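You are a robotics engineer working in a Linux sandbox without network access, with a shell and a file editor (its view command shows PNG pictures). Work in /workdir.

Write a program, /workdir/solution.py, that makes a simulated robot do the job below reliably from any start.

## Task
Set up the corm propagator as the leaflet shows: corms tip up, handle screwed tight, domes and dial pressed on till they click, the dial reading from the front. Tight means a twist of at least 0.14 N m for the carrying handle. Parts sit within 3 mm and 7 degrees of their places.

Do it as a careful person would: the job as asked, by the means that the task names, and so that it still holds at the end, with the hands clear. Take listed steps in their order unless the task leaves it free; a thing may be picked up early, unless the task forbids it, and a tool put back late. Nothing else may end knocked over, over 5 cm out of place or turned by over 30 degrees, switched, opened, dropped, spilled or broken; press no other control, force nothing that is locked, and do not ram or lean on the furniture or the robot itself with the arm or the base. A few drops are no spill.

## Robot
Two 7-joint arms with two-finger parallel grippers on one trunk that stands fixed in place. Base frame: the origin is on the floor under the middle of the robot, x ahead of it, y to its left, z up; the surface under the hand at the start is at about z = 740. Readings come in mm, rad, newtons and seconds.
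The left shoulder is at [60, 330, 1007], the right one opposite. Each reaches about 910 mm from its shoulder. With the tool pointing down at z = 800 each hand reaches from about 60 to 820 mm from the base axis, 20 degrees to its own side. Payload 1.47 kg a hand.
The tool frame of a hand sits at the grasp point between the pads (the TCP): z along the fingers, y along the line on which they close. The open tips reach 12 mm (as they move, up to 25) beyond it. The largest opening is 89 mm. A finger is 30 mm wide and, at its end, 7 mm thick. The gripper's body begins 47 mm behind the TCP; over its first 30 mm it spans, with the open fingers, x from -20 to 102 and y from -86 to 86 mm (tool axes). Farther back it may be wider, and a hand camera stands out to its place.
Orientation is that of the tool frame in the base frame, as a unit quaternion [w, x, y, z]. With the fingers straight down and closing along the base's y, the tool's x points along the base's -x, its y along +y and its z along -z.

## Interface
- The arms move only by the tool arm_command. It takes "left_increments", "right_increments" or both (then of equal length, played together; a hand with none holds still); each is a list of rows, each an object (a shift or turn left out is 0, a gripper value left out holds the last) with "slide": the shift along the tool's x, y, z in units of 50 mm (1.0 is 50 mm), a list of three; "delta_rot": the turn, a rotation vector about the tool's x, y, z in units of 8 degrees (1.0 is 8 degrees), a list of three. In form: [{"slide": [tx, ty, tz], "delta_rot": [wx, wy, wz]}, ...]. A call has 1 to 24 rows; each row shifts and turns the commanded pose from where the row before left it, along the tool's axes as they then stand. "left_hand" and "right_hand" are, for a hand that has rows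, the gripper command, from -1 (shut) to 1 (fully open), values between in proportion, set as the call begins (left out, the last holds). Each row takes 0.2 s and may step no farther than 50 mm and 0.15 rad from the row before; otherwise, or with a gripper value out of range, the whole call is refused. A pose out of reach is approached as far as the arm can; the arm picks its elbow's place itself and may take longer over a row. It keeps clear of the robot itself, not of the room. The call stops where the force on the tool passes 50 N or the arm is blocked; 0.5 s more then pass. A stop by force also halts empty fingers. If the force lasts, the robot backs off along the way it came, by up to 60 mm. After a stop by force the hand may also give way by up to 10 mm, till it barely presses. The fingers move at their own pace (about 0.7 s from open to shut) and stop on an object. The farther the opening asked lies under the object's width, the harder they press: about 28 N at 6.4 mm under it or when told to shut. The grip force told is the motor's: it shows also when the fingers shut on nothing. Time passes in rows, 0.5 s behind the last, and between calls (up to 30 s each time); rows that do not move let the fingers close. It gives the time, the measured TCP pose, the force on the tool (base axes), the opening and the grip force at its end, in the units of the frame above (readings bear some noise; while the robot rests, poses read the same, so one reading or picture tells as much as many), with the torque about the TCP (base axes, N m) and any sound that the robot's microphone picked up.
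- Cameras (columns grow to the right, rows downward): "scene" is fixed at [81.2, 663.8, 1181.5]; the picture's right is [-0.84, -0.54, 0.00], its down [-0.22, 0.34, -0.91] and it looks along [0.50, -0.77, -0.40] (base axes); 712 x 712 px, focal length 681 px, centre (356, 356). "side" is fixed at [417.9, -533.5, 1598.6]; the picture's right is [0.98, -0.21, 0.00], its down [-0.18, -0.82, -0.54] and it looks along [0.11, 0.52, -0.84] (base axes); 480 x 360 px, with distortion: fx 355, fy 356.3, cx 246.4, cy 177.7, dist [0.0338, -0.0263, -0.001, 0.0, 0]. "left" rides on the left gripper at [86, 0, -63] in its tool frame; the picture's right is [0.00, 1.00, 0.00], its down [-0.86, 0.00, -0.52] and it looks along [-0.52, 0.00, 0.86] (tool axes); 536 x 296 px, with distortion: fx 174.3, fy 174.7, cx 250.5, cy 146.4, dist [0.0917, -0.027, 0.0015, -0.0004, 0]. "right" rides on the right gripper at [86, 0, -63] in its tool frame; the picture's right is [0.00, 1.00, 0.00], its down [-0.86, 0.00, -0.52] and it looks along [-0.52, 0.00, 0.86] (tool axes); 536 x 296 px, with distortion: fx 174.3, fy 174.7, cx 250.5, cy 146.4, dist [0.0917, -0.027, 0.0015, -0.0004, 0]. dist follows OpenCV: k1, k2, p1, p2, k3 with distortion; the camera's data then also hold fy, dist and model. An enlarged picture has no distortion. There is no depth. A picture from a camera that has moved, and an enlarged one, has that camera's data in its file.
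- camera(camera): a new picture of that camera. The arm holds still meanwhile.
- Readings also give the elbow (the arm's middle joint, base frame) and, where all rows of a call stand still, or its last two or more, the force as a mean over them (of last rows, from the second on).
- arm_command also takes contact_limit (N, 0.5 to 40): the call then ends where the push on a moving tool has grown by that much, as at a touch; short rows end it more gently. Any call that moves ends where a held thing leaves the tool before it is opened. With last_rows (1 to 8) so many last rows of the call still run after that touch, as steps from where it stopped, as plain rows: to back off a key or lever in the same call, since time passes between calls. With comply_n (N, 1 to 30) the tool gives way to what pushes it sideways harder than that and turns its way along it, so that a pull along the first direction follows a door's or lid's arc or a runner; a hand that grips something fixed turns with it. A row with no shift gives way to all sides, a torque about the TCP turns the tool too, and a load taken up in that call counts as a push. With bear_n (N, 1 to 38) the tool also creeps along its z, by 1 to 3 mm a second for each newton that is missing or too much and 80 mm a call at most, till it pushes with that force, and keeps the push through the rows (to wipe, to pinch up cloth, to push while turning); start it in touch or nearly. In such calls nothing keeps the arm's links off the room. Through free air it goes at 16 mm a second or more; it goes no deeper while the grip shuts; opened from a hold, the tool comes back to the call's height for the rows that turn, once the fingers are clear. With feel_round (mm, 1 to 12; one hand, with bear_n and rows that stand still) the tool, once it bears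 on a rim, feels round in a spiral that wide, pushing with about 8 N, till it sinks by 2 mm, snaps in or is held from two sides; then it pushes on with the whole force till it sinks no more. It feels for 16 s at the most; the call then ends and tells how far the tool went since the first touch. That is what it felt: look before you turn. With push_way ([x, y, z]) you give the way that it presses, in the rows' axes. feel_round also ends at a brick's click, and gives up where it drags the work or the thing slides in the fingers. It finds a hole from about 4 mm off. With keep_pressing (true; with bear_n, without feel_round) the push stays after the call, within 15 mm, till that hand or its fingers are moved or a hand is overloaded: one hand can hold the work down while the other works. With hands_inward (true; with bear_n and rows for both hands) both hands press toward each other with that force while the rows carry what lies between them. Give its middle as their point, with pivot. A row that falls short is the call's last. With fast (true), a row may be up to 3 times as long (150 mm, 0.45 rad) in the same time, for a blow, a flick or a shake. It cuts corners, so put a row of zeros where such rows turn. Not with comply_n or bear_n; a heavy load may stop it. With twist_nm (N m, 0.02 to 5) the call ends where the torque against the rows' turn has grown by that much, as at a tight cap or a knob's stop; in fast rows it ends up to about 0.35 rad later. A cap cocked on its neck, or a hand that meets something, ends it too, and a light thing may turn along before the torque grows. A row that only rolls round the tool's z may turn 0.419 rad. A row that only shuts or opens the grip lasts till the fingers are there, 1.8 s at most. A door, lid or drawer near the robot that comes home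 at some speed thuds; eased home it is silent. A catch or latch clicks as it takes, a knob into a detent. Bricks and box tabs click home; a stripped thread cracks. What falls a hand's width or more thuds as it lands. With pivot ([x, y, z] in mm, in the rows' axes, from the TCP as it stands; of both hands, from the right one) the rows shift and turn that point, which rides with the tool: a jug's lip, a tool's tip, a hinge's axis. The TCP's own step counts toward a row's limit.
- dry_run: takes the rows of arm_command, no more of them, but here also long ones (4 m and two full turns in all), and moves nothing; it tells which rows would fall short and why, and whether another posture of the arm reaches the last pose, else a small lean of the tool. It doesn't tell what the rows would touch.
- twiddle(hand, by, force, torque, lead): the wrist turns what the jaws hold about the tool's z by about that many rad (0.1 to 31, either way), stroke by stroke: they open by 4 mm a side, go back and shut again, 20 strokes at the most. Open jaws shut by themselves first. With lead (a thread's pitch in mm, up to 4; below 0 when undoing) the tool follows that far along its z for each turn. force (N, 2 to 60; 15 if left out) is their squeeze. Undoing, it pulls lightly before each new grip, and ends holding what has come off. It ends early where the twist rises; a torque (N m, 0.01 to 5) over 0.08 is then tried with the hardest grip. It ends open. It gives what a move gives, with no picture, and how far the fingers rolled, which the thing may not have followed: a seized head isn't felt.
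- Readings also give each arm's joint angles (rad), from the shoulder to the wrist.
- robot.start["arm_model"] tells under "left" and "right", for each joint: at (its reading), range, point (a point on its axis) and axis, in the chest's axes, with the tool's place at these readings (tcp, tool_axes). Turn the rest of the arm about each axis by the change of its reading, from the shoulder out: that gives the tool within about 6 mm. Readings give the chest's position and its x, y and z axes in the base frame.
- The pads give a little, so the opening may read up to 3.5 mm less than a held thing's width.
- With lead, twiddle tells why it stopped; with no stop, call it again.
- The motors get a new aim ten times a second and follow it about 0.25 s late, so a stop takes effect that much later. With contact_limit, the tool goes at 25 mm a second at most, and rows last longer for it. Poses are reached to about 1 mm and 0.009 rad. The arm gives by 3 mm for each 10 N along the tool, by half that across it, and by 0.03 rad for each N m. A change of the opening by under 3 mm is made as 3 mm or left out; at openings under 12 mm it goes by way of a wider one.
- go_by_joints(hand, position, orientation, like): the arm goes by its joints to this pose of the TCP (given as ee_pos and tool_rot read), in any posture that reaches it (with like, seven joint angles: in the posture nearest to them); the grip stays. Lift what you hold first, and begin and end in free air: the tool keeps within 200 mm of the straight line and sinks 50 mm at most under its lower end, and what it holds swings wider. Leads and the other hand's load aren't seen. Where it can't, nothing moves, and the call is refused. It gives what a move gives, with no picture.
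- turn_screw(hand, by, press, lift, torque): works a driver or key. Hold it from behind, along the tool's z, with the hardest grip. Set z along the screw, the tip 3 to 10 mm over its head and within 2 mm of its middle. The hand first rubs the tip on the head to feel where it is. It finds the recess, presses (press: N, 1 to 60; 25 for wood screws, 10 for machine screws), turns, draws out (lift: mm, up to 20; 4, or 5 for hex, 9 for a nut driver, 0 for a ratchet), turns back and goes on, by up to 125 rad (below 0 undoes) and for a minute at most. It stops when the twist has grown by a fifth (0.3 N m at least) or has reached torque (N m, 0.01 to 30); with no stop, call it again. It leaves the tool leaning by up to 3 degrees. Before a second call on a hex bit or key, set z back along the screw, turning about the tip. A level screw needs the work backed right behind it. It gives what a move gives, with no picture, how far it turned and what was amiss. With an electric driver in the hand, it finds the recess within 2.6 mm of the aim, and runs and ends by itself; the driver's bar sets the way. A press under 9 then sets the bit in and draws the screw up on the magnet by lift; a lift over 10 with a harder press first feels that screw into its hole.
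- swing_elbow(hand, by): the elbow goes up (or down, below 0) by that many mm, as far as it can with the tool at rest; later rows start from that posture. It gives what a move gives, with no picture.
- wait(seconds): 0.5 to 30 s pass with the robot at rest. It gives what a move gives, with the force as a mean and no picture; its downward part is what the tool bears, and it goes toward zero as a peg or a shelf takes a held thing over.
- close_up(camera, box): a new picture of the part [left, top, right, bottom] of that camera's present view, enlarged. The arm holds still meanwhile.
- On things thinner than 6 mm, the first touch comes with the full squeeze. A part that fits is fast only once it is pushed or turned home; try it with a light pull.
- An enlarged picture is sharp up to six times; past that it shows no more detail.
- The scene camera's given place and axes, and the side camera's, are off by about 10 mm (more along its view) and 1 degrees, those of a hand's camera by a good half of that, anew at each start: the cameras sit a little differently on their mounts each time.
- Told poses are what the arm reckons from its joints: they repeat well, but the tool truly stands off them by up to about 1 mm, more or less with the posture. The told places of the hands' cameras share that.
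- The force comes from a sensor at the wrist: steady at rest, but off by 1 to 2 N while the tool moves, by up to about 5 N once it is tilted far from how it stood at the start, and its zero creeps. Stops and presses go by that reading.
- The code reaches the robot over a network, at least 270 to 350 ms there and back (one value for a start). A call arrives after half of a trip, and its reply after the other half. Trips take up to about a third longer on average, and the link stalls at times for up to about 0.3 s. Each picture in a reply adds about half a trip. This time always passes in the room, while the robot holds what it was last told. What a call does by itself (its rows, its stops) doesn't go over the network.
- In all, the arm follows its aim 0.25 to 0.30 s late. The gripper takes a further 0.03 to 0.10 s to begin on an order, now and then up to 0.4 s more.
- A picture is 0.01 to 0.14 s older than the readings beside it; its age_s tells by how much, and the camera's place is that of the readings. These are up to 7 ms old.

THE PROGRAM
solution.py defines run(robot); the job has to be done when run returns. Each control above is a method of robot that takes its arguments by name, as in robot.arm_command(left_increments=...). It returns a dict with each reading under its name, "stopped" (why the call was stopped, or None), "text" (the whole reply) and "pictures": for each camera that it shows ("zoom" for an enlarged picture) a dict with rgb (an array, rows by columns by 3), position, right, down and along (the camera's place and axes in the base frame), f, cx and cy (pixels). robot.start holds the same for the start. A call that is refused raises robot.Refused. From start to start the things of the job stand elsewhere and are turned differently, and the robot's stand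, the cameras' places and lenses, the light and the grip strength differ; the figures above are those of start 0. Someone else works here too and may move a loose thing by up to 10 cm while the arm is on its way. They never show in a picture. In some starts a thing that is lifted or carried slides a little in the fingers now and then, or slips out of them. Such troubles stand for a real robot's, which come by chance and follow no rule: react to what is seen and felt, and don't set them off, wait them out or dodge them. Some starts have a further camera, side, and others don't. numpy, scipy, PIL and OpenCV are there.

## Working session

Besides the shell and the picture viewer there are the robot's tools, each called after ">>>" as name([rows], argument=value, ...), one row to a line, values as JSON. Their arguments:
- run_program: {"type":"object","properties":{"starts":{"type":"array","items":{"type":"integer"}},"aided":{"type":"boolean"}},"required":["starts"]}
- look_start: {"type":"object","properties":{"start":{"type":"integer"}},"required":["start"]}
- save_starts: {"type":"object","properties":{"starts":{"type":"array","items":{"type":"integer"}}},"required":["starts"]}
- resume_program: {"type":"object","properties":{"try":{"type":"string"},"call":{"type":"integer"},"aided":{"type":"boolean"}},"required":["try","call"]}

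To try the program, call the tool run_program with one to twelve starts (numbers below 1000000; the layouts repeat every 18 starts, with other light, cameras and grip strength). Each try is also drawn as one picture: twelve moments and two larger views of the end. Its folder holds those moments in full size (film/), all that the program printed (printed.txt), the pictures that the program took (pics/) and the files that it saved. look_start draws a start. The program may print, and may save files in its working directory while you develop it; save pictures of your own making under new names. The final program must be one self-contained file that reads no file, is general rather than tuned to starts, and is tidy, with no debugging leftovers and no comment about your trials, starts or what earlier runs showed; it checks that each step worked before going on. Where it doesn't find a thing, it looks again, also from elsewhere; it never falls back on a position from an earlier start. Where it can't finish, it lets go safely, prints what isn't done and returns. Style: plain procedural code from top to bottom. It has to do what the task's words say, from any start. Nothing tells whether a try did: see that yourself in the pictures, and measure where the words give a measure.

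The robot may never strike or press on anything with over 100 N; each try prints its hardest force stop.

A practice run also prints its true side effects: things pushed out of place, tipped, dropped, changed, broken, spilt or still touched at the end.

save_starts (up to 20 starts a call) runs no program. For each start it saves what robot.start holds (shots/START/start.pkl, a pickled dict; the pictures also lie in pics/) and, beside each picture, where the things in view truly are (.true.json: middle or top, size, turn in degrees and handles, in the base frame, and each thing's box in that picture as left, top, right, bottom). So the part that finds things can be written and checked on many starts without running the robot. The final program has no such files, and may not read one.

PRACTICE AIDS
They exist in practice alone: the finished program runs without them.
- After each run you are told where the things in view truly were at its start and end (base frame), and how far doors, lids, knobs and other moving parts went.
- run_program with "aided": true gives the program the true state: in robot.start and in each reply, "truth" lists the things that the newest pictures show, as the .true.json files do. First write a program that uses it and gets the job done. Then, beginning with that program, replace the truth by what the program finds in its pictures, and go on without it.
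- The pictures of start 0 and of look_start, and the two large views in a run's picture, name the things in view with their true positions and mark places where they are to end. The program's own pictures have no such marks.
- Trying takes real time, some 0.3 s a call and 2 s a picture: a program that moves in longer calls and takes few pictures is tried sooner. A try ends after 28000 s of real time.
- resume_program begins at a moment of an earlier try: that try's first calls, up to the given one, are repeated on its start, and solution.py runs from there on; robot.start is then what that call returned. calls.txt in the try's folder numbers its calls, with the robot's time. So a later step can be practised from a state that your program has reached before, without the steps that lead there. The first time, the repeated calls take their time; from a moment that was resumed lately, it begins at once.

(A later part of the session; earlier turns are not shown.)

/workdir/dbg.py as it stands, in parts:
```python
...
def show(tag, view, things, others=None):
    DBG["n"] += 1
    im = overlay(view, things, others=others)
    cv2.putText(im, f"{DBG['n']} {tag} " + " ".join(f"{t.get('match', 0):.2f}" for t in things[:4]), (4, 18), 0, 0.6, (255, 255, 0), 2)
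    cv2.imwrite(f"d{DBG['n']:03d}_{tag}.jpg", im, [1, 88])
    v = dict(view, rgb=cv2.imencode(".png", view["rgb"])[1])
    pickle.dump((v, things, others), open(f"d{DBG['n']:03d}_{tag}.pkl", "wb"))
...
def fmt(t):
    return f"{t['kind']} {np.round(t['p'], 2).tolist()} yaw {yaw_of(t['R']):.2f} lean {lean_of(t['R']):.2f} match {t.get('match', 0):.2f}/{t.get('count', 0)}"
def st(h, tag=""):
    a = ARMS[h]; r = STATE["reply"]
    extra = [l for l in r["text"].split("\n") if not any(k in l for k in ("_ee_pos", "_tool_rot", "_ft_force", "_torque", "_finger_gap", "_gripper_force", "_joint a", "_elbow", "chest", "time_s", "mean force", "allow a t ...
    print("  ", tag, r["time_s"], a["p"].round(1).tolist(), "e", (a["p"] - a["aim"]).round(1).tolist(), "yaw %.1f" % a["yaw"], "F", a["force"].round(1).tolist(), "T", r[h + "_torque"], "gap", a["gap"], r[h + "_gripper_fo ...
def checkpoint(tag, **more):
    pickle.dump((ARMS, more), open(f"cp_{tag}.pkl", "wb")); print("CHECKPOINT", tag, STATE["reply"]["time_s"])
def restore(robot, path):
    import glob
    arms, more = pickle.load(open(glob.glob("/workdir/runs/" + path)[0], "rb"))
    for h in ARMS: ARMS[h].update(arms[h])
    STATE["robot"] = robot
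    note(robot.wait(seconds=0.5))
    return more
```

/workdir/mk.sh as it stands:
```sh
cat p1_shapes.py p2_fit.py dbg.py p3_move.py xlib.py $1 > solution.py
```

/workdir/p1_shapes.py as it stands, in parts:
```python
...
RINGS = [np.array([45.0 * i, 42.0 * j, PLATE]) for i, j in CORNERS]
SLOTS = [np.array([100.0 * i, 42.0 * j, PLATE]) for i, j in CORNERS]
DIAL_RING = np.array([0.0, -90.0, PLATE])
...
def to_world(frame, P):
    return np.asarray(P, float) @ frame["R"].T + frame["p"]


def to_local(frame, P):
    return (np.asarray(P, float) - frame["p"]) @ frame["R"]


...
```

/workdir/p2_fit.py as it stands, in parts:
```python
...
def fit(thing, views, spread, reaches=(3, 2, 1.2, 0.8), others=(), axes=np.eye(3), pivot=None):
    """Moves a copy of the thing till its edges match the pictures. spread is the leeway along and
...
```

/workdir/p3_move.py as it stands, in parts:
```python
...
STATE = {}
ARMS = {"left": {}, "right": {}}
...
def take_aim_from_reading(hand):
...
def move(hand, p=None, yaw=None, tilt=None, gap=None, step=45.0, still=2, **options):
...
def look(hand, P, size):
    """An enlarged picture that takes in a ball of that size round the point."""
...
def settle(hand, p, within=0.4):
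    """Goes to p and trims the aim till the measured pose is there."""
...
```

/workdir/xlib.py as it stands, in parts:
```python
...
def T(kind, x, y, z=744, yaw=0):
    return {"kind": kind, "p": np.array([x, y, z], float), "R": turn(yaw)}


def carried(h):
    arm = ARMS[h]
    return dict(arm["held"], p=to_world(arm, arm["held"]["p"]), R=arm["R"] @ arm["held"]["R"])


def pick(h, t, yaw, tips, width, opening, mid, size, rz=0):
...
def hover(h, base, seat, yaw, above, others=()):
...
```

```bash
cd /workdir; cat dbg.py; cat xlib.py; cat x8.py; cat dev.py; cat sheet.py
```

```text
import pickle, time
DBG = {"n": 0}
def overlay(view, things, k=1.5, others=None):
    im = cv2.resize(np.ascontiguousarray(view["rgb"][..., ::-1]), None, fx=k, fy=k, interpolation=cv2.INTER_CUBIC)
    for t in things:
        E = visible_edges(view, t, others if others is not None else [])
        for u in (project(view, E[:, :3]) if len(E) else []):
            cv2.circle(im, (int(((u[0] + .5) * k - .5) * 16), int(((u[1] + .5) * k - .5) * 16)), 16, (0, 0, 255), -1, cv2.LINE_AA, 4)
    return np.ascontiguousarray(im[::-1, ::-1])
def show(tag, view, things, others=None):
    DBG["n"] += 1
    im = overlay(view, things, others=others)
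    cv2.putText(im, f"{DBG['n']} {tag} " + " ".join(f"{t.get('match', 0):.2f}" for t in things[:4]), (4, 18), 0, 0.6, (255, 255, 0), 2)
    cv2.imwrite(f"d{DBG['n']:03d}_{tag}.jpg", im, [1, 88])
    v = dict(view, rgb=cv2.imencode(".png", view["rgb"])[1])
    pickle.dump((v, things, others), open(f"d{DBG['n']:03d}_{tag}.pkl", "wb"))
def unshow(path):
    v, things, others = pickle.load(open(path, "rb"))
    v["rgb"] = cv2.imdecode(v["rgb"], 1)
    return v, things, others
def fmt(t):
    return f"{t['kind']} {np.round(t['p'], 2).tolist()} yaw {yaw_of(t['R']):.2f} lean {lean_of(t['R']):.2f} match {t.get('match', 0):.2f}/{t.get('count', 0)}"
def st(h, tag=""):
    a = ARMS[h]; r = STATE["reply"]
    extra = [l for l in r["text"].split("\n") if not any(k in l for k in ("_ee_pos", "_tool_rot", "_ft_force", "_torque", "_finger_gap", "_gripper_force", "_joint a", "_elbow", "chest", "time_s", "mean force", "allow a turn"))]
    print("  ", tag, r["time_s"], a["p"].round(1).tolist(), "e", (a["p"] - a["aim"]).round(1).tolist(), "yaw %.1f" % a["yaw"], "F", a["force"].round(1).tolist(), "T", r[h + "_torque"], "gap", a["gap"], r[h + "_gripper_force"], "j3,7", a["joints"][2], a["joints"][6], (r["stopped"] or "")[:90], [e[:150] for e in extra if not e.startswith(("stops so far", "stopped in row"))])
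def checkpoint(tag, **more):
    pickle.dump((ARMS, more), open(f"cp_{tag}.pkl", "wb")); print("CHECKPOINT", tag, STATE["reply"]["time_s"])
def restore(robot, path):
    import glob
    arms, more = pickle.load(open(glob.glob("/workdir/runs/" + path)[0], "rb"))
    for h in ARMS: ARMS[h].update(arms[h])
    STATE["robot"] = robot
    note(robot.wait(seconds=0.5))
    return more


def calibrate(hand, base, others=()):
    arm = ARMS[hand]
    view = look(hand, to_world(arm, (0, 0, 0)), 70)
    for rnd in range(2):
        frame = view["hands"][0]
        base = fit(base, [view], (10, 10, 10, 1, 1, 3), (8, 5, 3, 2, 1.2, .8) if rnd == 0 else (2, 1.2, .8), others)
        level = Rot.align_vectors([UP], [base["R"][:, 2]])[0].as_matrix()
        view = dict(view, R=level @ view["R"])
        base = dict(base, p=view["p"] + level @ (base["p"] - view["p"]), R=level @ base["R"])
        fingers = fit(frame, [view], (8, 8, 8, 0, 0, 1), (8, 5, 3, 2, 1.2, .8) if rnd == 0 else (1.2, .8), axes=frame["R"])
        arm["mount"] = {"p": to_local(fingers, view["p"]), "R": fingers["R"].T @ view["R"]}
        old = view
        view = dict(view, p=to_world(frame, arm["mount"]["p"]), R=frame["R"] @ arm["mount"]["R"])
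        base = dict(base, p=to_world(view, to_local(old, base["p"])), R=view["R"] @ old["R"].T @ base["R"])
    show("cal", view, [base, frame])
    print(hand, arm["mount"]["p"].round(2), (arm["mount"]["p"] - arm["told_mount"]["p"]).round(2), fmt(base))
    return base


def rebegin(robot):
    r = robot.camera(camera="left"); r2 = robot.camera(camera="right")
    robot.start = robot.wait(seconds=0.5)
    robot.start["pictures"] = {"left": r["pictures"]["left"], "right": r2["pictures"]["right"]}
    begin(robot)


def T(kind, x, y, z=744, yaw=0):
    return {"kind": kind, "p": np.array([x, y, z], float), "R": turn(yaw)}


def carried(h):
    arm = ARMS[h]
    return dict(arm["held"], p=to_world(arm, arm["held"]["p"]), R=arm["R"] @ arm["held"]["R"])


def pick(h, t, yaw, tips, width, opening, mid, size, rz=0):
    arm = ARMS[h]
    move(h, [arm["aim"][0], arm["aim"][1], 930])
    move(h, [t["p"][0], t["p"][1], 930], yaw, gap=opening)
    move(h, t["p"] + [0, 0, 100]); st(h)
    v = look(h, t["p"] + [0, 0, mid], size + 30)
    t = fit(t, [v], (8, 8, .3, 0, 0, rz), (8, 5, 3, 2, 1, .8)); show(t["kind"], v, [t]); print(fmt(t))
    settle(h, t["p"] + [0, 0, tips + tip_z(width)]); st(h)
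    v = look(h, t["p"] + [0, 0, mid], size)
    t = fit(t, [v], (3, 3, 0.3, 0, 0, rz)); show("around", v, [t]); print(fmt(t), to_local(v["hands"][0], t["p"]).round(2))
    move(h, gap=0); st(h, "shut")
    v = look(h, t["p"] + [0, 0, mid], size)
    t = fit(t, [v], (3, 3, 0.3, 0, 0, rz)); show("shut", v, [t]); print(fmt(t), to_local(v["hands"][0], t["p"]).round(2))
    arm["held"] = dict(t, p=to_local(v["hands"][0], t["p"]), R=v["hands"][0]["R"].T @ t["R"])
    move(h, arm["aim"] + [0, 0, 25], step=8)
    move(h, [arm["aim"][0], arm["aim"][1], 930], still=3); st(h, "lift")
    t = carried(h)
    v = look(h, t["p"] + [0, 0, mid], size)
    t = fit(t, [v], (2, 2, 2, 3, 3, rz), pivot=arm["p"] - [0, 0, 15]); show("held", v, [t]); print(fmt(t), to_local(v["hands"][0], t["p"]).round(2))


def hover(h, base, seat, yaw, above, others=()):
    arm = ARMS[h]
    move(h, np.r_[to_world(base, seat)[:2], 930], yaw)
    move(h, arm["p"] + to_world(base, seat) + [0, 0, above + 12] - carried(h)["p"]); st(h)
    v = look(h, to_world(base, seat), 150)
    b = fit(base, [v], (2, 2, 2, .2, .2, 1), others=[carried(h)] + list(others)); show("base", v, [b, carried(h)]); print(fmt(b))
    settle(h, arm["p"] + to_world(b, seat) + [0, 0, above] - carried(h)["p"]); st(h, "over")
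    v = look(h, to_world(b, seat) + [0, 0, above], 60); show("over", v, [b, carried(h)])
    return b


def reset(h, p, yaw):
    q = Rot.from_matrix(orient(yaw, 0)).as_quat()
    like = [-np.radians(heading(h, p)), 0.1, 0, 1.9, 0, 1.3, np.radians(SIDE[h] * -180 + yaw - heading(h, p)) * (1 if h == "left" else -1)]
    like[6] = np.radians(abs(yaw - heading(h, p)) - 180)
    r = note(STATE["robot"].go_by_joints(hand=h, position=list(map(float, p)), orientation=[q[3], q[0], q[1], q[2]], like=like))
    ARMS[h]["yaw"] = yaw; take_aim_from_reading(h); st(h, "reset"); print(like, ARMS[h]["joints"])


def run(robot):
    b = restore(robot, "017*/cp_both.pkl")["b"]
    handle = T("handle", *b["p"][:2], 756)
    reset("right", [450, -330, 960], -30)
    h = "left"; arm = ARMS[h]
    reset("left", [450, 330, 960], 30)
    dial = T("dial", *to_world(b, DIAL_RING))
    pick(h, T("cup", 578, 227), 30, 22, 47, 64, 20, 70)
    b = hover(h, b, RINGS[0], -3, 14, [handle, dial])
    move(h, arm["aim"] - [0, 0, 18], contact_limit=3, step=1); st(h, "down"); print(to_local(b, carried(h)["p"]))
    move(h, gap=58); st(h)
    move(h, arm["aim"] + [0, 0, 40]); st(h)
    cup = T("cup", *to_world(b, RINGS[0]))
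    pick(h, T("corm", 486, 194), 10, 13, 16, 30, 17, 45)
    b = hover(h, b, RINGS[0], -3, 37, [handle, cup, dial])
    move(h, arm["aim"] - [0, 0, 18], contact_limit=3, step=1); st(h, "down"); print(to_local(b, carried(h)["p"]))
    move(h, gap=24); st(h)
    move(h, arm["aim"] + [0, 0, 80]); st(h)
    move(h, [430, 330, 950], 20)
    h = "right"; arm = ARMS[h]
    pick(h, T("dome", 577, -265), -20, 42, 14, 30, 28, 80)
    b = hover(h, b, RINGS[0], -20, 65, [handle, cup, dial])
    settle(h, arm["p"] + to_world(b, RINGS[0]) + [0, 0, 39] - carried(h)["p"])
    v = look(h, carried(h)["p"] + [0, 0, 10], 80); show("over", v, [cup, carried(h)])
    checkpoint("dome", b=b)
    for i in range(22):
        move(h, arm["aim"] - [0, 0, 1], still=2); st(h, f"z {to_local(b, carried(h)['p']).round(1)}")
        if arm["force"][2] > 25 or "heard" in STATE["reply"]["text"]: break
    v = look(h, carried(h)["p"] + [0, 0, 10], 80); show("pressed", v, [cup, carried(h)])
    move(h, arm["aim"] + [0, 0, arm["force"][2] * 0.3]); st(h)
    move(h, gap=26); st(h)
    move(h, arm["aim"] + [0, 0, 40]); st(h)
    v = look(h, to_world(b, RINGS[0]) + [0, 0, 50], 100)
    t = fit(T("dome", *(to_world(b, RINGS[0]) + [0, 0, 32])), [v], (2, 2, 2, 0, 0, 0)); show("done", v, [t]); print(to_local(b, t["p"]), fmt(t))
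    pick(h, T("label", 503, -235, 744, -90), -90, 34, 3, 16, 30, 60, 3)
    b = hover(h, b, SLOTS[1], 90 - 360 + 2, 19, [handle, cup, dial])
    checkpoint("label", b=b)
    move(h, arm["aim"] - [0, 0, 24], contact_limit=3, step=1); st(h, "down"); print(to_local(b, carried(h)["p"]))
    v = look(h, to_world(b, SLOTS[1]) + [0, 0, 25], 60); show("down", v, [b, carried(h)])
    move(h, gap=14); st(h)
    move(h, arm["aim"] + [0, 0, 40]); st(h)
    v = look(h, to_world(b, SLOTS[1]) + [0, 0, 25], 60)
    t = fit(dict(kind="label", p=to_world(b, SLOTS[1]), R=b["R"]), [v], (2, 2, 2, 2, 2, 2), others=[b]); show("done", v, [t]); print(to_local(b, t["p"]), fmt(t))
import sys; sys.path.insert(0,"/workdir")
import glob,sys,pickle
exec(open('/workdir/p1_shapes.py').read()+open('/workdir/p2_fit.py').read()+open('/workdir/dbg.py').read())
from mont import mont
def views(run,tag): return [unshow(f)[0] for f in sorted(glob.glob(f'/workdir/runs/{run:03d}_*/d*_{tag}.pkl'))]
def T(kind,x,y,z=744,yaw=0): return {"kind":kind,"p":np.array([x,y,z],float),"R":turn(yaw)}
def tile(ims,cols,out='/workdir/v/s.png',scale=None):
    h,w=ims[0].shape[:2]; scale=scale or min(1,1600/cols/w)
    ims=[cv2.resize(i,(int(w*scale),int(h*scale)),interpolation=cv2.INTER_AREA) for i in ims]
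    while len(ims)%cols: ims.append(ims[0]*0)
    cv2.imwrite(out,np.vstack([np.hstack(ims[i:i+cols]) for i in range(0,len(ims),cols)]))
def rims(t,vs,circles,reach=1.0,others=(),self_hide=True):
    """fit (z,r) of circles + xy + per-view shift"""
    from scipy.optimize import least_squares
    C=np.array([c[:2] for c in circles],float); xy=t["p"][:2].copy(); sh=np.zeros((len(vs),3))
    for rch in (reach,reach,0.7,0.5):
        obs=[]
        for vi,v in enumerate(vs):
            for ci,c in enumerate(circles):
                o=np.r_[xy,t["p"][2]]+sh[vi]
                E=circle(o+C[ci,0]*UP,C[ci,1],c[2],90)
                a=np.arange(90)*2*np.pi/90
                toward=unit((v["p"]-o)[:2])@np.array([np.cos(a),np.sin(a)])
                k=in_picture(v,project(v,E[:,:3]))&~hidden(v,E[:,:3],v["hands"]+list(others),0.5)
                if c[3]=='near': k&=toward>0.15
                if c[3]=='far': k&=toward<-0.15
                if not k.any(): continue
                f,n,w,s=find_edges(v,E[k],rch); obs.append((vi,ci,a[k],f,n,w,s))
        def res(x):
            c=x[:C.size].reshape(-1,2); q=x[C.size:C.size+2]; s3=x[C.size+2:].reshape(-1,3); out=[s3.ravel()/0.3*0.6]
            for vi,ci,a,f,n,w,s in obs:
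                P=np.r_[q,t["p"][2]]+s3[vi]+np.c_[c[ci,1]*np.cos(a),c[ci,1]*np.sin(a),c[ci,0]+0*a]
                out.append(((project(vs[vi],P)-f)*n).sum(1)/s*np.sqrt(w))
            return np.concatenate(out)
        r=least_squares(res,np.r_[C.ravel(),xy,sh.ravel()],loss='cauchy',f_scale=0.15); x=r.x
        C=x[:C.size].reshape(-1,2); xy=x[C.size:C.size+2]; sh=x[C.size+2:].reshape(-1,3)
    print(t["kind"],xy.round(2),'shifts',sh.round(2).tolist())
    for ci,c in enumerate(circles): print('   ',c,'->',C[ci].round(2),'w %.2f'%np.mean(np.concatenate([o[5] for o in obs if o[1]==ci])))
    ims=[]
    for vi,v in enumerate(vs):
        k=2;im=cv2.resize(np.ascontiguousarray(v["rgb"][...,::-1]),None,fx=k,fy=k,interpolation=cv2.INTER_CUBIC)
        for o in obs:
            if o[0]!=vi: continue
            a=o[2][::2];c=C[o[1]]
            for u in project(v,np.r_[xy,t["p"][2]]+sh[vi]+np.c_[c[1]*np.cos(a),c[1]*np.sin(a),c[0]+0*a]):
                cv2.circle(im,(int(((u[0]+.5)*k-.5)*16),int(((u[1]+.5)*k-.5)*16)),14,(0,0,255),-1,cv2.LINE_AA,4)
        ims.append(im[::-1,::-1][:,240:-240])
    return ims
import sys,glob,cv2,numpy as np
from mont import mont
run=sorted(glob.glob(f'runs/{int(sys.argv[1]):03d}_*'))[0]
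pat=sys.argv[2] if len(sys.argv)>2 else '*'
fs=[]
for p in pat.split(','):
    if '-' in p and p.replace('-','').isdigit():
        a,b=map(int,p.split('-')); fs+=[f for i in range(a,b+1) for f in glob.glob(f'{run}/d{i:03d}_*.jpg')]
    elif p.isdigit(): fs+=glob.glob(f'{run}/d{int(p):03d}_*.jpg')
    else: fs+=sorted(glob.glob(f'{run}/d*_{p}.jpg'))
cols=int(sys.argv[3]) if len(sys.argv)>3 else 3
mont(fs,'v/s.png',cols,min(1,1600/cols/804)); print(len(fs))
```

View /workdir/start0/pics/000_scene.png

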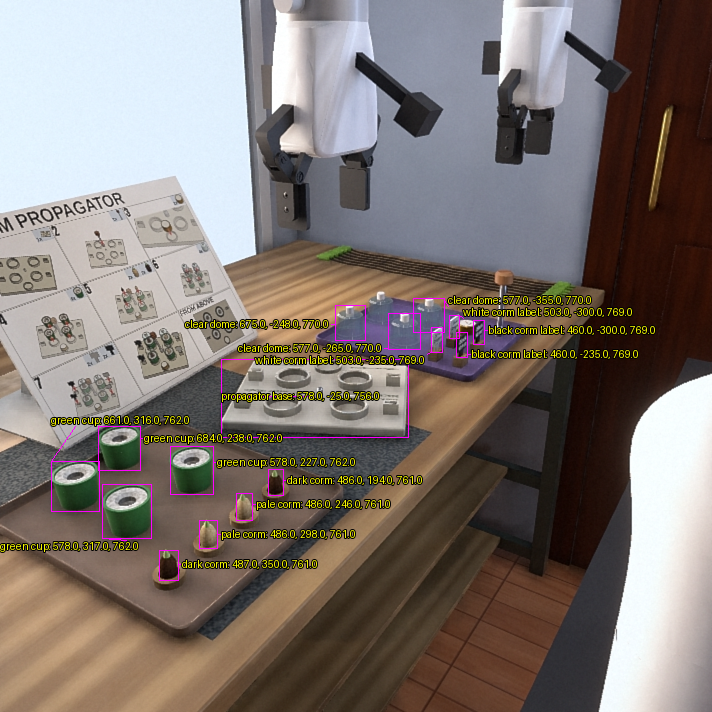

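```bash
cd /workdir; cat runs/018_start0/calls.txt | tail -40 | cut -c1-220; ls runs; ls shots/3 shots/3/pics; cat shots/3/pics/*scene.true.json | head -c 3000
```

```text
267 563.8 s arm_command
268 565.3 s arm_command
269 566.9 s arm_command
270 568.4 s arm_command
271 569.9 s arm_command
272 571.4 s arm_command
273 571.9 s close_up
274 573.6 s arm_command
275 576.1 s arm_command
276 577.6 s arm_command
277 578.0 s close_up
278 579.7 s arm_command
279 582.9 s arm_command
280 584.7 s arm_command
281 585.0 s close_up
282 586.8 s arm_command
283 588.3 s arm_command
284 589.8 s arm_command
285 591.4 s arm_command
286 591.7 s close_up
287 593.9 s arm_command
288 594.3 s close_up
289 596.6 s arm_command
290 598.7 s arm_command
291 599.1 s close_up
292 605.0 s arm_command
293 606.1 s arm_command
294 607.9 s arm_command
295 608.2 s close_up
296 610.1 s arm_command
297 611.6 s arm_command
298 613.1 s arm_command
299 614.6 s arm_command
300 615.0 s close_up
301 620.9 s arm_command
302 622.2 s arm_command
303 622.6 s close_up
304 624.5 s arm_command
305 626.0 s arm_command
306 626.5 s close_up
002_start0
003_start0
004_start0
005_start0
006_start0
007_start0
008_start0
009_start0
010_start0
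011_start0
012_start0
013_start0
014_start0
015_start0
016_start0
017_start0
018_start0
shots/3:
pics
start.pkl

shots/3/pics:
000_left.json
000_left.png
000_left.true.json
000_right.json
000_right.png
000_right.true.json
000_scene.json
000_scene.png
000_scene.true.json
000_side.json
000_side.png
000_side.true.json
{"time_s": 0.0, "things": [{"name": "propagator base", "centre": [627.0, -72.0, 756.0], "size": [240.0, 195.0, 32.0], "yaw": 98.0, "tilt": 0, "foot_top_z": [740.0, 772.0], "box": [231, 341, 431, 452]}, {"name": "green cup", "centre": [613.0, 276.0, 762.0], "size": [47.0, 47.0, 36.0], "yaw": -82.0, "tilt": 0, "foot_top_z": [744.0, 780.0], "box": [114, 481, 159, 530]}, {"name": "dark corm", "centre": [518.0, 295.0, 761.0], "size": [16.0, 16.0, 34.0], "yaw": -82.0, "tilt": 0, "foot_top_z": [744.0, 778.0], "box": [170, 541, 188, 568]}, {"name": "black corm label", "centre": [510.0, -285.0, 769.0], "size": [32.0, 3.0, 50.0], "yaw": -90.0, "tilt": 0, "foot_top_z": [744.0, 794.0], "box": [475, 330, 488, 355]}, {"name": "green cup", "centre": [643.0, 146.0, 762.0], "size": [47.0, 47.0, 36.0], "yaw": -57.0, "tilt": 0, "foot_top_z": [744.0, 780.0], "box": [191, 423, 229, 466]}, {"name": "pale corm", "centre": [525.0, 244.0, 761.0], "size": [16.0, 16.0, 34.0], "yaw": -82.0, "tilt": 0, "foot_top_z": [744.0, 778.0], "box": [205, 513, 221, 538]}, {"name": "white corm label", "centre": [553.0, -285.0, 769.0], "size": [32.0, 3.0, 50.0], "yaw": -90.0, "tilt": 0, "foot_top_z": [744.0, 794.0], "box": [451, 323, 464, 347]}, {"name": "green cup", "centre": [696.0, 288.0, 762.0], "size": [47.0, 47.0, 36.0], "yaw": -82.0, "tilt": 0, "foot_top_z": [744.0, 780.0], "box": [65, 459, 109, 506]}, {"name": "dark corm", "centre": [540.0, 141.0, 761.0], "size": [16.0, 16.0, 34.0], "yaw": -82.0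, "tilt": 0, "foot_top_z": [744.0, 778.0], "box": [264, 463, 279, 486]}, {"name": "black corm label", "centre": [510.0, -350.0, 769.0], "size": [32.0, 3.0, 50.0], "yaw": -90.0, "tilt": 0, "foot_top_z": [744.0, 794.0], "box": [496, 316, 508, 340]}, {"name": "green cup", "centre": [708.0, 199.0, 762.0], "size": [47.0, 47.0, 36.0], "yaw": -82.0, "tilt": 0, "foot_top_z": [744.0, 780.0], "box": [124, 424, 164, 466]}, {"name": "pale corm", "centre": [533.0, 193.0, 761.0], "size": [16.0, 16.0, 34.0], "yaw": -82.0, "tilt": 0, "foot_top_z": [744.0, 778.0], "box": [236, 487, 251, 511]}, {"name": "white corm label", "centre": [553.0, -350.0, 769.0], "size": [32.0, 3.0, 50.0], "yaw": -90.0, "tilt": 0, "foot_top_z": [744.0, 794.0], "box": [473, 310, 485, 333]}, {"name": "clear dome", "centre": [632.0, -333.0, 770.0], "size": [54.0, 54.0, 52.0], "yaw": 8.0, "tilt": 0, "foot_top_z": [744.0, 796.0], "box": [417, 302, 449, 338]}, {"name": "clear dome", "centre": [627.0, -405.0, 770.0], "size": [54.0, 54.0, 52.0], "yaw": -90.0, "tilt": 0, "foot_top_z": [744.0, 796.0], "box": [443, 290, 473, 324]}, {"name": "clear dome", "centre": [710.0, -315.0, 770.0], "size": [54.0, 54.0, 52.0], "yaw": -90.0, "tilt": 0, "foot_top_z": [744.0, 796.0], "box": [375, 295, 406, 330]}]}
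```

```bash
cd /workdir; sed -n 230,252p runs/018_start0/calls.txt; head -60 runs/018_start0/printed.txt | cut -c1-230
```

```text
230 507.4 s arm_command
231 508.9 s arm_command
232 510.4 s arm_command
233 510.8 s close_up
234 514.8 s arm_command
235 516.2 s arm_command
236 518.0 s arm_command
237 520.7 s arm_command
238 522.2 s arm_command
239 524.3 s arm_command
240 526.0 s arm_command
241 526.4 s close_up
242 528.1 s arm_command
243 529.7 s arm_command
244 531.3 s arm_command
245 531.6 s close_up
246 533.5 s arm_command
247 533.9 s close_up
248 536.3 s arm_command
249 538.4 s arm_command
250 538.8 s close_up
251 541.9 s arm_command
252 543.5 s arm_command
   reset 446.8 [450.0, -330.1, 960.0] e [0.0, 0.0, 0.0] yaw -30.0 F [0.0, 0.4, 0.5] T [-0.07, -0.02, -0.01] gap 88.8 0.1 j3,7 -0.407 -2.515  []
[np.float64(-0.0), 0.1, 0, 1.9, 0, 1.3, np.float64(-2.6179938779914944)] [0.438, -0.279, -0.407, 2.327, -0.124, 1.077, -2.515]
   reset 448.6 [449.6, 330.0, 959.8] e [0.0, 0.0, 0.0] yaw 29.8 F [-0.2, 0.5, 0.5] T [-0.08, -0.01, -0.01] gap 88.8 0.2 j3,7 -0.41 -2.515  []
[np.float64(-0.0), 0.1, 0, 1.9, 0, 1.3, np.float64(-2.6179938779914944)] [0.442, -0.284, -0.41, 2.332, -0.129, 1.072, -2.515]
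    454.0 [578.2, 227.3, 843.9] e [0.2, 0.3, -0.1] yaw 30.0 F [0.0, -0.1, 0.7] T [0.02, 0.02, 0.0] gap 64.0 0.1 j3,7 -0.304 -2.517  []
cup [578.38, 226.88, 743.89] yaw 0.00 lean 0.00 match 1.00/209
    456.5 [578.3, 226.9, 788.6] e [-0.1, 0.0, -0.3] yaw 30.0 F [-0.3, 0.2, 0.8] T [-0.03, -0.02, 0.0] gap 64.0 0.1 j3,7 -0.3 -2.56  []
cup [578.38, 226.93, 743.78] yaw 0.00 lean 0.00 match 0.99/200 [-0.    0.   44.82]
   shut 459.2 [578.5, 226.9, 788.9] e [0.1, 0.0, -0.0] yaw 30.0 F [-0.1, 0.2, 0.8] T [-0.04, 0.0, 0.0] gap 46.1 27.6 j3,7 -0.3 -2.56  []
cup [578.6, 227.0, 743.86] yaw 0.00 lean 0.00 match 0.98/188 [-0.05  0.06 45.04]
   lift 464.0 [578.8, 227.6, 930.3] e [0.4, 0.7, 0.3] yaw 30.0 F [-0.2, -0.6, 0.6] T [0.07, -0.01, 0.0] gap 46.1 27.1 j3,7 -0.319 -2.48  []
cup [578.91, 227.66, 885.26] yaw 0.00 lean 0.10 match 0.98/188 [-3.000e-02  2.000e-02  4.504e+01]
    469.1 [459.7, 32.2, 827.3] e [0.9, -0.1, 0.9] yaw -3.0 F [-0.1, -0.2, 0.4] T [0.01, 0.02, 0.01] gap 46.1 27.7 j3,7 -0.122 -2.59  []
base [501.72, -11.71, 739.69] yaw -88.17 lean 0.04 match 0.86/357
   over 472.9 [458.1, 32.0, 814.5] e [-0.2, 0.0, -0.2] yaw -3.0 F [0.0, -0.3, 0.4] T [0.04, 0.02, 0.0] gap 46.1 27.8 j3,7 -0.117 -2.588  []
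   down 477.8 [459.0, 31.9, 800.8] e [0.0, 0.0, 0.0] yaw -2.7 F [-0.2, -0.1, 1.1] T [0.03, -0.01, -0.02] gap 46.1 27.9 j3,7 -0.11 -2.592 stopped in row 17 (left hand): the force on the tool changed by as much as was asked; the  []
[-44.90629496 -41.34320287  16.11091606]
    479.3 [458.9, 31.9, 800.8] e [-0.1, 0.0, 0.0] yaw -2.7 F [0.0, -0.2, 0.6] T [0.02, 0.01, -0.02] gap 57.6 0.1 j3,7 -0.11 -2.592  []
    480.9 [458.3, 31.8, 841.2] e [-0.7, -0.1, 0.4] yaw -2.7 F [-0.1, 0.1, 0.7] T [-0.03, 0.0, 0.0] gap 57.6 0.1 j3,7 -0.106 -2.578  []
    486.4 [485.0, 194.6, 843.8] e [-1.0, 0.6, -0.2] yaw 10.0 F [0.2, 0.0, 0.8] T [-0.01, 0.04, -0.01] gap 29.6 0.0 j3,7 -0.225 -2.684  []
corm [486.08, 194.27, 744.0] yaw 0.00 lean 0.00 match 0.87/62
    493.3 [485.6, 194.3, 781.6] e [-0.5, 0.0, -0.4] yaw 10.0 F [0.2, 0.0, 0.5] T [-0.01, 0.04, -0.01] gap 29.6 0.2 j3,7 -0.258 -2.749  []
corm [486.18, 194.2, 743.98] yaw 0.00 lean 0.00 match 0.76/61 [-0.49 -0.11 37.62]
   shut 495.9 [485.6, 194.3, 781.6] e [-0.5, 0.0, -0.4] yaw 10.0 F [0.2, 0.0, 0.4] T [-0.02, 0.04, -0.01] gap 15.7 27.8 j3,7 -0.258 -2.749  []
corm [486.34, 194.42, 743.98] yaw 0.00 lean 0.00 match 0.68/42 [-0.68  0.07 37.62]
   lift 500.7 [485.2, 194.2, 929.5] e [-0.9, -0.1, -0.5] yaw 10.0 F [-0.3, 0.2, 0.5] T [-0.04, -0.03, 0.0] gap 15.7 28.6 j3,7 -0.262 -2.648  []
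corm [487.93, 194.6, 891.49] yaw -0.01 lean 2.85 match 1.00/42 [-2.690e+00 -1.000e-02  3.802e+01]
    505.2 [457.5, 32.2, 841.8] e [-0.2, 0.3, -0.5] yaw -3.0 F [-0.1, 0.1, 0.3] T [-0.03, 0.0, -0.01] gap 15.7 28.1 j3,7 -0.115 -2.581  []
base [501.83, -11.21, 739.48] yaw -88.09 lean 0.04 match 0.89/376
   over 510.4 [457.7, 31.7, 829.7] e [-0.0, -0.6, -0.4] yaw -3.0 F [0.0, -0.1, 0.6] T [0.01, 0.01, 0.0] gap 15.7 28.0 j3,7 -0.11 -2.583  []
   down 514.8 [458.2, 31.5, 818.3] e [0.0, 0.0, 0.0] yaw -3.0 F [0.2, 0.2, 0.9] T [-0.05, 0.04, -0.01] gap 15.7 27.8 j3,7 -0.105 -2.585 stopped in row 15 (left hand): the force on the tool changed by as much as was asked; the  []
[-44.23137896 -41.59253066  41.17249888]
    516.2 [456.8, 31.6, 818.1] e [-1.4, 0.1, -0.2] yaw -3.0 F [-0.2, 0.1, 0.5] T [-0.03, -0.01, -0.01] gap 24.3 0.0 j3,7 -0.105 -2.583  []
    518.0 [457.3, 32.6, 898.2] e [-0.9, 1.1, -0.1] yaw -3.0 F [-0.2, 0.2, 0.7] T [-0.04, -0.01, 0.0] gap 24.3 0.0 j3,7 -0.096 -2.569  []
    526.0 [576.9, -265.1, 844.1] e [-0.1, -0.1, 0.1] yaw -20.0 F [0.1, 0.6, 0.5] T [-0.09, 0.0, 0.0] gap 29.6 0.1 j3,7 -0.335 -2.777  []
dome [578.91, -264.27, 744.54] yaw 0.00 lean 0.00 match 0.87/220
    531.3 [579.0, -264.5, 811.4] e [0.1, -0.2, -0.1] yaw -20.0 F [0.1, 0.5, 0.5] T [-0.08, 0.01, -0.01] gap 29.6 0.0 j3,7 -0.349 -2.812  []
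dome [578.54, -264.14, 744.9] yaw 0.00 lean 0.00 match 0.71/179 [ 0.16  0.25 66.5 ]
   shut 533.5 [579.8, -264.2, 811.4] e [0.9, 0.1, -0.1] yaw -20.0 F [-0.1, 0.0, 1.0] T [-0.05, -0.03, -0.01] gap 14.1 28.2 j3,7 -0.349 -2.81  []
dome [578.68, -263.39, 745.14] yaw 0.00 lean 0.00 match 0.83/162 [ 0.94  0.45 66.26]
   lift 538.4 [579.5, -264.3, 929.9] e [0.6, -0.0, -0.1] yaw -20.0 F [0.0, 0.4, 0.2] T [-0.07, 0.0, -0.01] gap 14.1 27.3 j3,7 -0.363 -2.737  []
dome [578.29, -263.18, 864.25] yaw 0.11 lean 0.79 match 0.81/156 [ 1.13  0.71 65.66]
    543.5 [460.4, 31.6, 898.6] e [1.1, 0.2, -0.2] yaw -20.0 F [0.2, 0.6, 0.0] T [-0.08, 0.01, -0.01] gap 14.4 27.9 j3,7 -0.133 -2.094  []
base [502.0, -11.89, 739.15] yaw -87.94 lean 0.05 match 0.21/294
   over 548.8 [459.1, 30.9, 887.1] e [-0.3, 0.1, 0.7] yaw -20.0 F [-0.1, 0.4, 0.4] T [-0.07, -0.03, -0.01] gap 14.1 28.2 j3,7 -0.129 -2.094  []
CHECKPOINT dome 557.1
   z [-44.3 -42.1  53.1] 559.3 [458.8, 30.1, 858.5] e [-0.6, -0.7, -0.9] yaw -20.0 F [0.0, -6.6, 13.2] T [-0.27, -0.08, -0.01] gap 13.6 28.0 j3,7 -0.12 -2.086  []
   z [-44.5 -42.   53.3] 560.8 [458.9, 30.3, 858.7] e [-0.5, -0.5, 0.3] yaw -20.0 F [-0.8, -7.7, 16.2] T [-0.33, 0.01, 0.02] gap 13.6 27.6 j3,7 -0.12 -2.086  []
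   z [-44.6 -41.8  53.3] 562.3 [459.1, 30.4, 858.7] e [-0.3, -0.4, 1.3] yaw -20.0 F [-1.4, -8.3, 18.1] T [-0.32, 0.03, 0.04] gap 13.6 27.9 j3,7 -0.12 -2.087  []
   z [-44.8 -41.5  53.3] 563.8 [459.4, 30.6, 858.7] e [-0.0, -0.2, 2.3] yaw -20.0 F [-1.9, -9.0, 19.8] T [-0.32, 0.09, 0.06] gap 13.6 27.7 j3,7 -0.12 -2.089  []
   z [-44.8 -41.5  53.3] 565.3 [459.4, 30.6, 858.7] e [-0.0, -0.2, 3.3] yaw -20.0 F [-1.7, -8.9, 19.3] T [-0.32, 0.08, 0.05] gap 13.6 27.5 j3,7 -0.12 -2.089  []
   z [-44.5 -41.1  53. ] 566.9 [459.8, 30.3, 858.4] e [0.4, -0.5, 4.0] yaw -20.0 F [-2.2, -9.8, 22.5] T [-0.3, 0.08, 0.06] gap 13.6 28.0 j3,7 -0.119 -2.089  []
   z [-44.5 -41.1  53. ] 568.4 [459.8, 30.3, 858.4] e [0.4, -0.5, 5.0] yaw -20.0 F [-2.3, -9.9, 22.3] T [-0.29, 0.05, 0.07] gap 13.6 27.8 j3,7 -0.119 -2.089  []
   z [-44.3 -40.7  52.7] 569.9 [460.1, 30.0, 858.1] e [0.7, -0.8, 5.7] yaw -20.0 F [-2.3, -10.2, 23.6] T [-0.31, 0.07, 0.07] gap 13.6 27.7 j3,7 -0.119 -2.089  []
   z [-44.5 -40.4  52.5] 571.4 [460.3, 30.1, 857.9] e [0.9, -0.7, 6.5] yaw -20.0 F [-3.0, -10.7, 25.5] T [-0.29, 0.12, 0.1] gap 13.6 27.5 j3,7 -0.119 -2.093  []
    573.6 [459.7, 30.5, 858.0] e [0.3, -0.3, -1.1] yaw -20.0 F [0.3, -6.2, 14.3] T [-0.25, -0.06, -0.02] gap 13.6 27.9 j3,7 -0.117 -2.086  []
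    576.1 [459.7, 29.5, 858.3] e [0.3, -1.3, -0.8] yaw -20.0 F [0.1, 0.2, 0.1] T [-0.04, 0.01, -0.01] gap 25.6 0.0 j3,7 -0.115 -2.086  []
    577.6 [455.2, 33.2, 890.8] e [-4.2, 2.4, -8.3] yaw -20.0 F [-0.3, 0.6, 0.4] T [-0.1, -0.06, -0.01] gap 25.6 0.1 j3,7 -0.108 -2.068  []
[-44.50155259 -42.30035947  47.70417903] dome [458.17, 31.09, 786.86] yaw 0.00 lean 0.00 match 0.40/220
    584.7 [497.7, -233.3, 835.3] e [-5.3, 1.7, -8.7] yaw -90.0 F [0.0, 0.5, 0.3] T [-0.07, -0.02, 0.0] gap 15.7 0.0 j3,7 -0.335 -1.412  []
```

```bash
cd /workdir; sed -i 's/930/950/g' xlib.py; cat > x9.py <<'EOF'


def run(robot):
    b = restore(robot, "017*/cp_both.pkl")["b"]
    for h in ARMS:
        ARMS[h].pop("yaw"); take_aim_from_reading(h); st(h)
    handle = T("handle", *b["p"][:2], 756)
    dial = T("dial", *to_world(b, DIAL_RING))
    cup = T("cup", *to_world(b, RINGS[0]))
    h = "right"; arm = ARMS[h]
    pick(h, T("dome", 577, -265), -20, 42, 14, 30, 28, 80)
    b = hover(h, b, RINGS[0], -20, 65, [handle, cup, dial])
    settle(h, arm["p"] + to_world(b, RINGS[0]) + [0, 0, 39] - carried(h)["p"])
    v = look(h, carried(h)["p"] + [0, 0, 10], 80); show("over", v, [cup, carried(h)])
    checkpoint("dome", b=b)
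    for i in range(22):
        move(h, arm["aim"] - [0, 0, 1], still=2); st(h, f"z {to_local(b, carried(h)['p']).round(1)}")
        if arm["force"][2] > 25 or "heard" in STATE["reply"]["text"]: break
    v = look(h, carried(h)["p"] + [0, 0, 10], 80); show("pressed", v, [cup, carried(h)])
    move(h, arm["aim"] + [0, 0, arm["force"][2] * 0.3]); st(h)
    move(h, gap=26); st(h)
    move(h, arm["aim"] + [0, 0, 40]); st(h)
    v = look(h, to_world(b, RINGS[0]) + [0, 0, 50], 100)
    t = fit(T("dome", *(to_world(b, RINGS[0]) + [0, 0, 32])), [v], (2, 2, 2, 0, 0, 0)); show("done", v, [t]); print(to_local(b, t["p"]), fmt(t))
    take_aim_from_reading(h)
    pick(h, T("label", 503, -235, 744, -90), -90, 34, 3, 16, 30, 60, 3)
    b = hover(h, b, SLOTS[1], 90 - 360 + 2, 19, [handle, cup, dial])
    checkpoint("label", b=b)
    move(h, arm["aim"] - [0, 0, 24], contact_limit=3, step=1); st(h, "down"); print(to_local(b, carried(h)["p"]))
    v = look(h, to_world(b, SLOTS[1]) + [0, 0, 25], 60); show("down", v, [b, carried(h)])
    move(h, gap=14); st(h)
    move(h, arm["aim"] + [0, 0, 40]); st(h)
    v = look(h, to_world(b, SLOTS[1]) + [0, 0, 25], 60)
    t = fit(dict(kind="label", p=to_world(b, SLOTS[1]), R=b["R"]), [v], (2, 2, 2, 2, 2, 2), others=[b]); show("done", v, [t]); print(to_local(b, t["p"]), fmt(t))
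EOF
sh mk.sh x9.py
```

```text
(no output)
```

>>> resume_program(try="018_start0", call=237)

```text
start 0: the program ran to its end; ended at 625 s after 69 calls; force stops 0; side effects: none; picture: runs/019_start0/film.png
truly, at the start (base frame, mm): propagator base middle [578.0, -25.0, 756.0], turned 28.0 degrees; green cup middle [578.0, 317.0, 762.0], turned -90.0 degrees; dark corm middle [487.0, 350.0, 761.0], turned -90.0 degrees; black corm label middle [460.0, -235.0, 769.0], turned -90.0 degrees; green cup middle [578.0, 227.0, 762.0], turned -90.0 degrees; pale corm middle [486.0, 298.0, 761.0], turned -90.0 degrees; white corm label middle [503.0, -235.0, 769.0], turned -90.0 degrees; green cup middle [661.0, 316.0, 762.0], turned -90.0 degrees; dark corm middle [486.0, 194.0, 761.0], turned -90.0 degrees; black corm label middle [460.0, -300.0, 769.0], turned -90.0 degrees; green cup middle [684.0, 238.0, 762.0], turned -108.0 degrees; pale corm middle [486.0, 246.0, 761.0], turned -90.0 degrees; white corm label middle [503.0, -300.0, 769.0], turned -90.0 degrees; clear dome middle [577.0, -265.0, 770.0], turned -90.0 degrees; clear dome middle [577.0, -355.0, 770.0], turned -90.0 degrees; clear dome middle [675.0, -248.0, 770.0], turned -169.0 degrees
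truly, at the end (base frame, mm): propagator base middle [486.0, -12.0, 756.0], turned -88.0 degrees; green cup middle [578.0, 317.0, 762.0], turned -90.0 degrees; dark corm middle [487.0, 350.0, 761.0], turned -90.0 degrees; black corm label middle [460.0, -235.0, 769.0], turned -90.0 degrees; green cup middle [458.0, 33.0, 774.0], turned -124.0 degrees; pale corm middle [486.0, 298.0, 761.0], turned -90.0 degrees; white corm label middle [464.0, -112.0, 781.0], turned 92.0 degrees; green cup middle [661.0, 316.0, 762.0], turned -90.0 degrees; dark corm middle [458.0, 33.0, 798.0], turned -104.0 degrees; black corm label middle [460.0, -300.0, 769.0], turned -90.0 degrees; green cup middle [684.0, 238.0, 762.0], turned -108.0 degrees; pale corm middle [486.0, 246.0, 761.0], turned -90.0 degrees; white corm label middle [503.0, -300.0, 769.0], turned -90.0 degrees; clear dome middle [458.0, 33.0, 812.0], turned -90.0 degrees; clear dome middle [590.0, -390.0, 770.0], turned -91.0 degrees; clear dome middle [675.0, -248.0, 770.0], turned -169.0 degrees
0 j3,7 -0.101 -2.091  ['heard: snap']
    579.1 [459.3, 33.8, 853.5] e [0.9, 0.8, 5.3] yaw -20.0 F [-0.2, -0.1, 8.0] T [-0.07, -0.08, -0.01] gap 14.1 27.8 j3,7 -0.101 -2.089  []
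    581.2 [459.1, 33.7, 853.7] e [0.7, 0.7, 5.5] yaw -20.0 F [0.0, 0.2, 0.3] T [-0.03, -0.02, 0.0] gap 25.6 0.0 j3,7 -0.099 -2.087  []
    582.8 [458.6, 33.2, 889.0] e [0.2, 0.2, 0.8] yaw -20.0 F [-0.2, 0.2, 0.3] T [-0.03, -0.05, -0.01] gap 25.6 0.1 j3,7 -0.094 -2.082  []
[-45.45967015 -41.58845537  47.56787061] dome [458.82, 33.74, 787.75] yaw 0.00 lean 0.00 match 0.79/220
    590.1 [502.5, -236.1, 845.3] e [-0.5, -1.1, 1.3] yaw -90.0 F [-0.2, 0.4, 0.3] T [-0.06, -0.02, 0.0] gap 15.7 0.1 j3,7 -0.314 -1.403  []
label [503.88, -234.65, 744.01] yaw -90.50 lean 0.00 match 0.94/128
    595.4 [504.3, -234.7, 802.1] e [0.4, -0.1, -0.4] yaw -90.0 F [-0.1, 0.4, 0.5] T [-0.06, -0.03, -0.01] gap 15.7 0.1 j3,7 -0.367 -1.463  []
label [504.21, -235.05, 743.99] yaw -89.92 lean 0.00 match 0.84/132 [-0.35  0.07 58.11]
   shut 598.0 [504.3, -234.7, 802.1] e [0.4, -0.1, -0.4] yaw -90.0 F [-0.1, 0.4, 0.1] T [-0.07, -0.03, -0.01] gap 2.9 25.2 j3,7 -0.367 -1.463  []
label [504.56, -235.11, 743.98] yaw -89.12 lean 0.00 match 0.57/48 [-0.41  0.42 58.12]
   lift 602.8 [503.9, -234.4, 950.0] e [0.0, 0.2, 0.0] yaw -90.0 F [0.0, 0.6, 0.1] T [-0.09, -0.01, 0.0] gap 2.9 24.8 j3,7 -0.37 -1.346  []
label [503.82, -235.48, 892.18] yaw -89.63 lean 0.71 match 0.90/49 [-1.000e+00  1.000e-02  5.782e+01]
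    612.3 [463.6, -112.0, 844.2] e [0.3, -0.4, -1.1] yaw -268.0 F [-0.1, 0.4, 0.2] T [-0.06, -0.03, -0.01] gap 2.9 25.0 j3,7 -0.106 2.023  []
base [502.49, -10.3, 740.16] yaw -88.00 lean 0.21 match 0.97/213
   over 616.0 [464.0, -111.6, 832.5] e [-0.3, 0.1, -0.8] yaw -268.0 F [0.1, 0.7, 0.2] T [-0.1, 0.01, -0.01] gap 2.9 25.0 j3,7 -0.187 2.004  []
CHECKPOINT label 616.0
   down 620.0 [464.0, -111.5, 823.0] e [0.0, 0.0, 0.0] yaw -267.9 F [-0.3, 1.5, -0.4] T [-0.01, 0.03, -0.01] gap 2.9 24.4 j3,7 -0.183 1.997 stopped in row 13 (right hand): the force on the tool changed by as much as was asked; the []
[ 99.748908   -42.33841379  24.74990223]
    622.4 [464.6, -112.4, 823.2] e [0.6, -0.9, 0.2] yaw -267.9 F [0.1, 0.3, 0.0] T [-0.04, 0.01, 0.0] gap 14.1 0.1 j3,7 -0.185 1.995  []
    623.9 [464.6, -112.1, 863.6] e [0.6, -0.6, 0.6] yaw -267.9 F [0.2, 0.5, -0.1] T [-0.08, 0.02, -0.01] gap 14.1 0.0 j3,7 -0.188 2.014  []
[ 99.4228944  -40.98952559  16.16414536] label [464.93, -111.08, 756.3] yaw -87.09 lean 1.16 match 0.67/97
```

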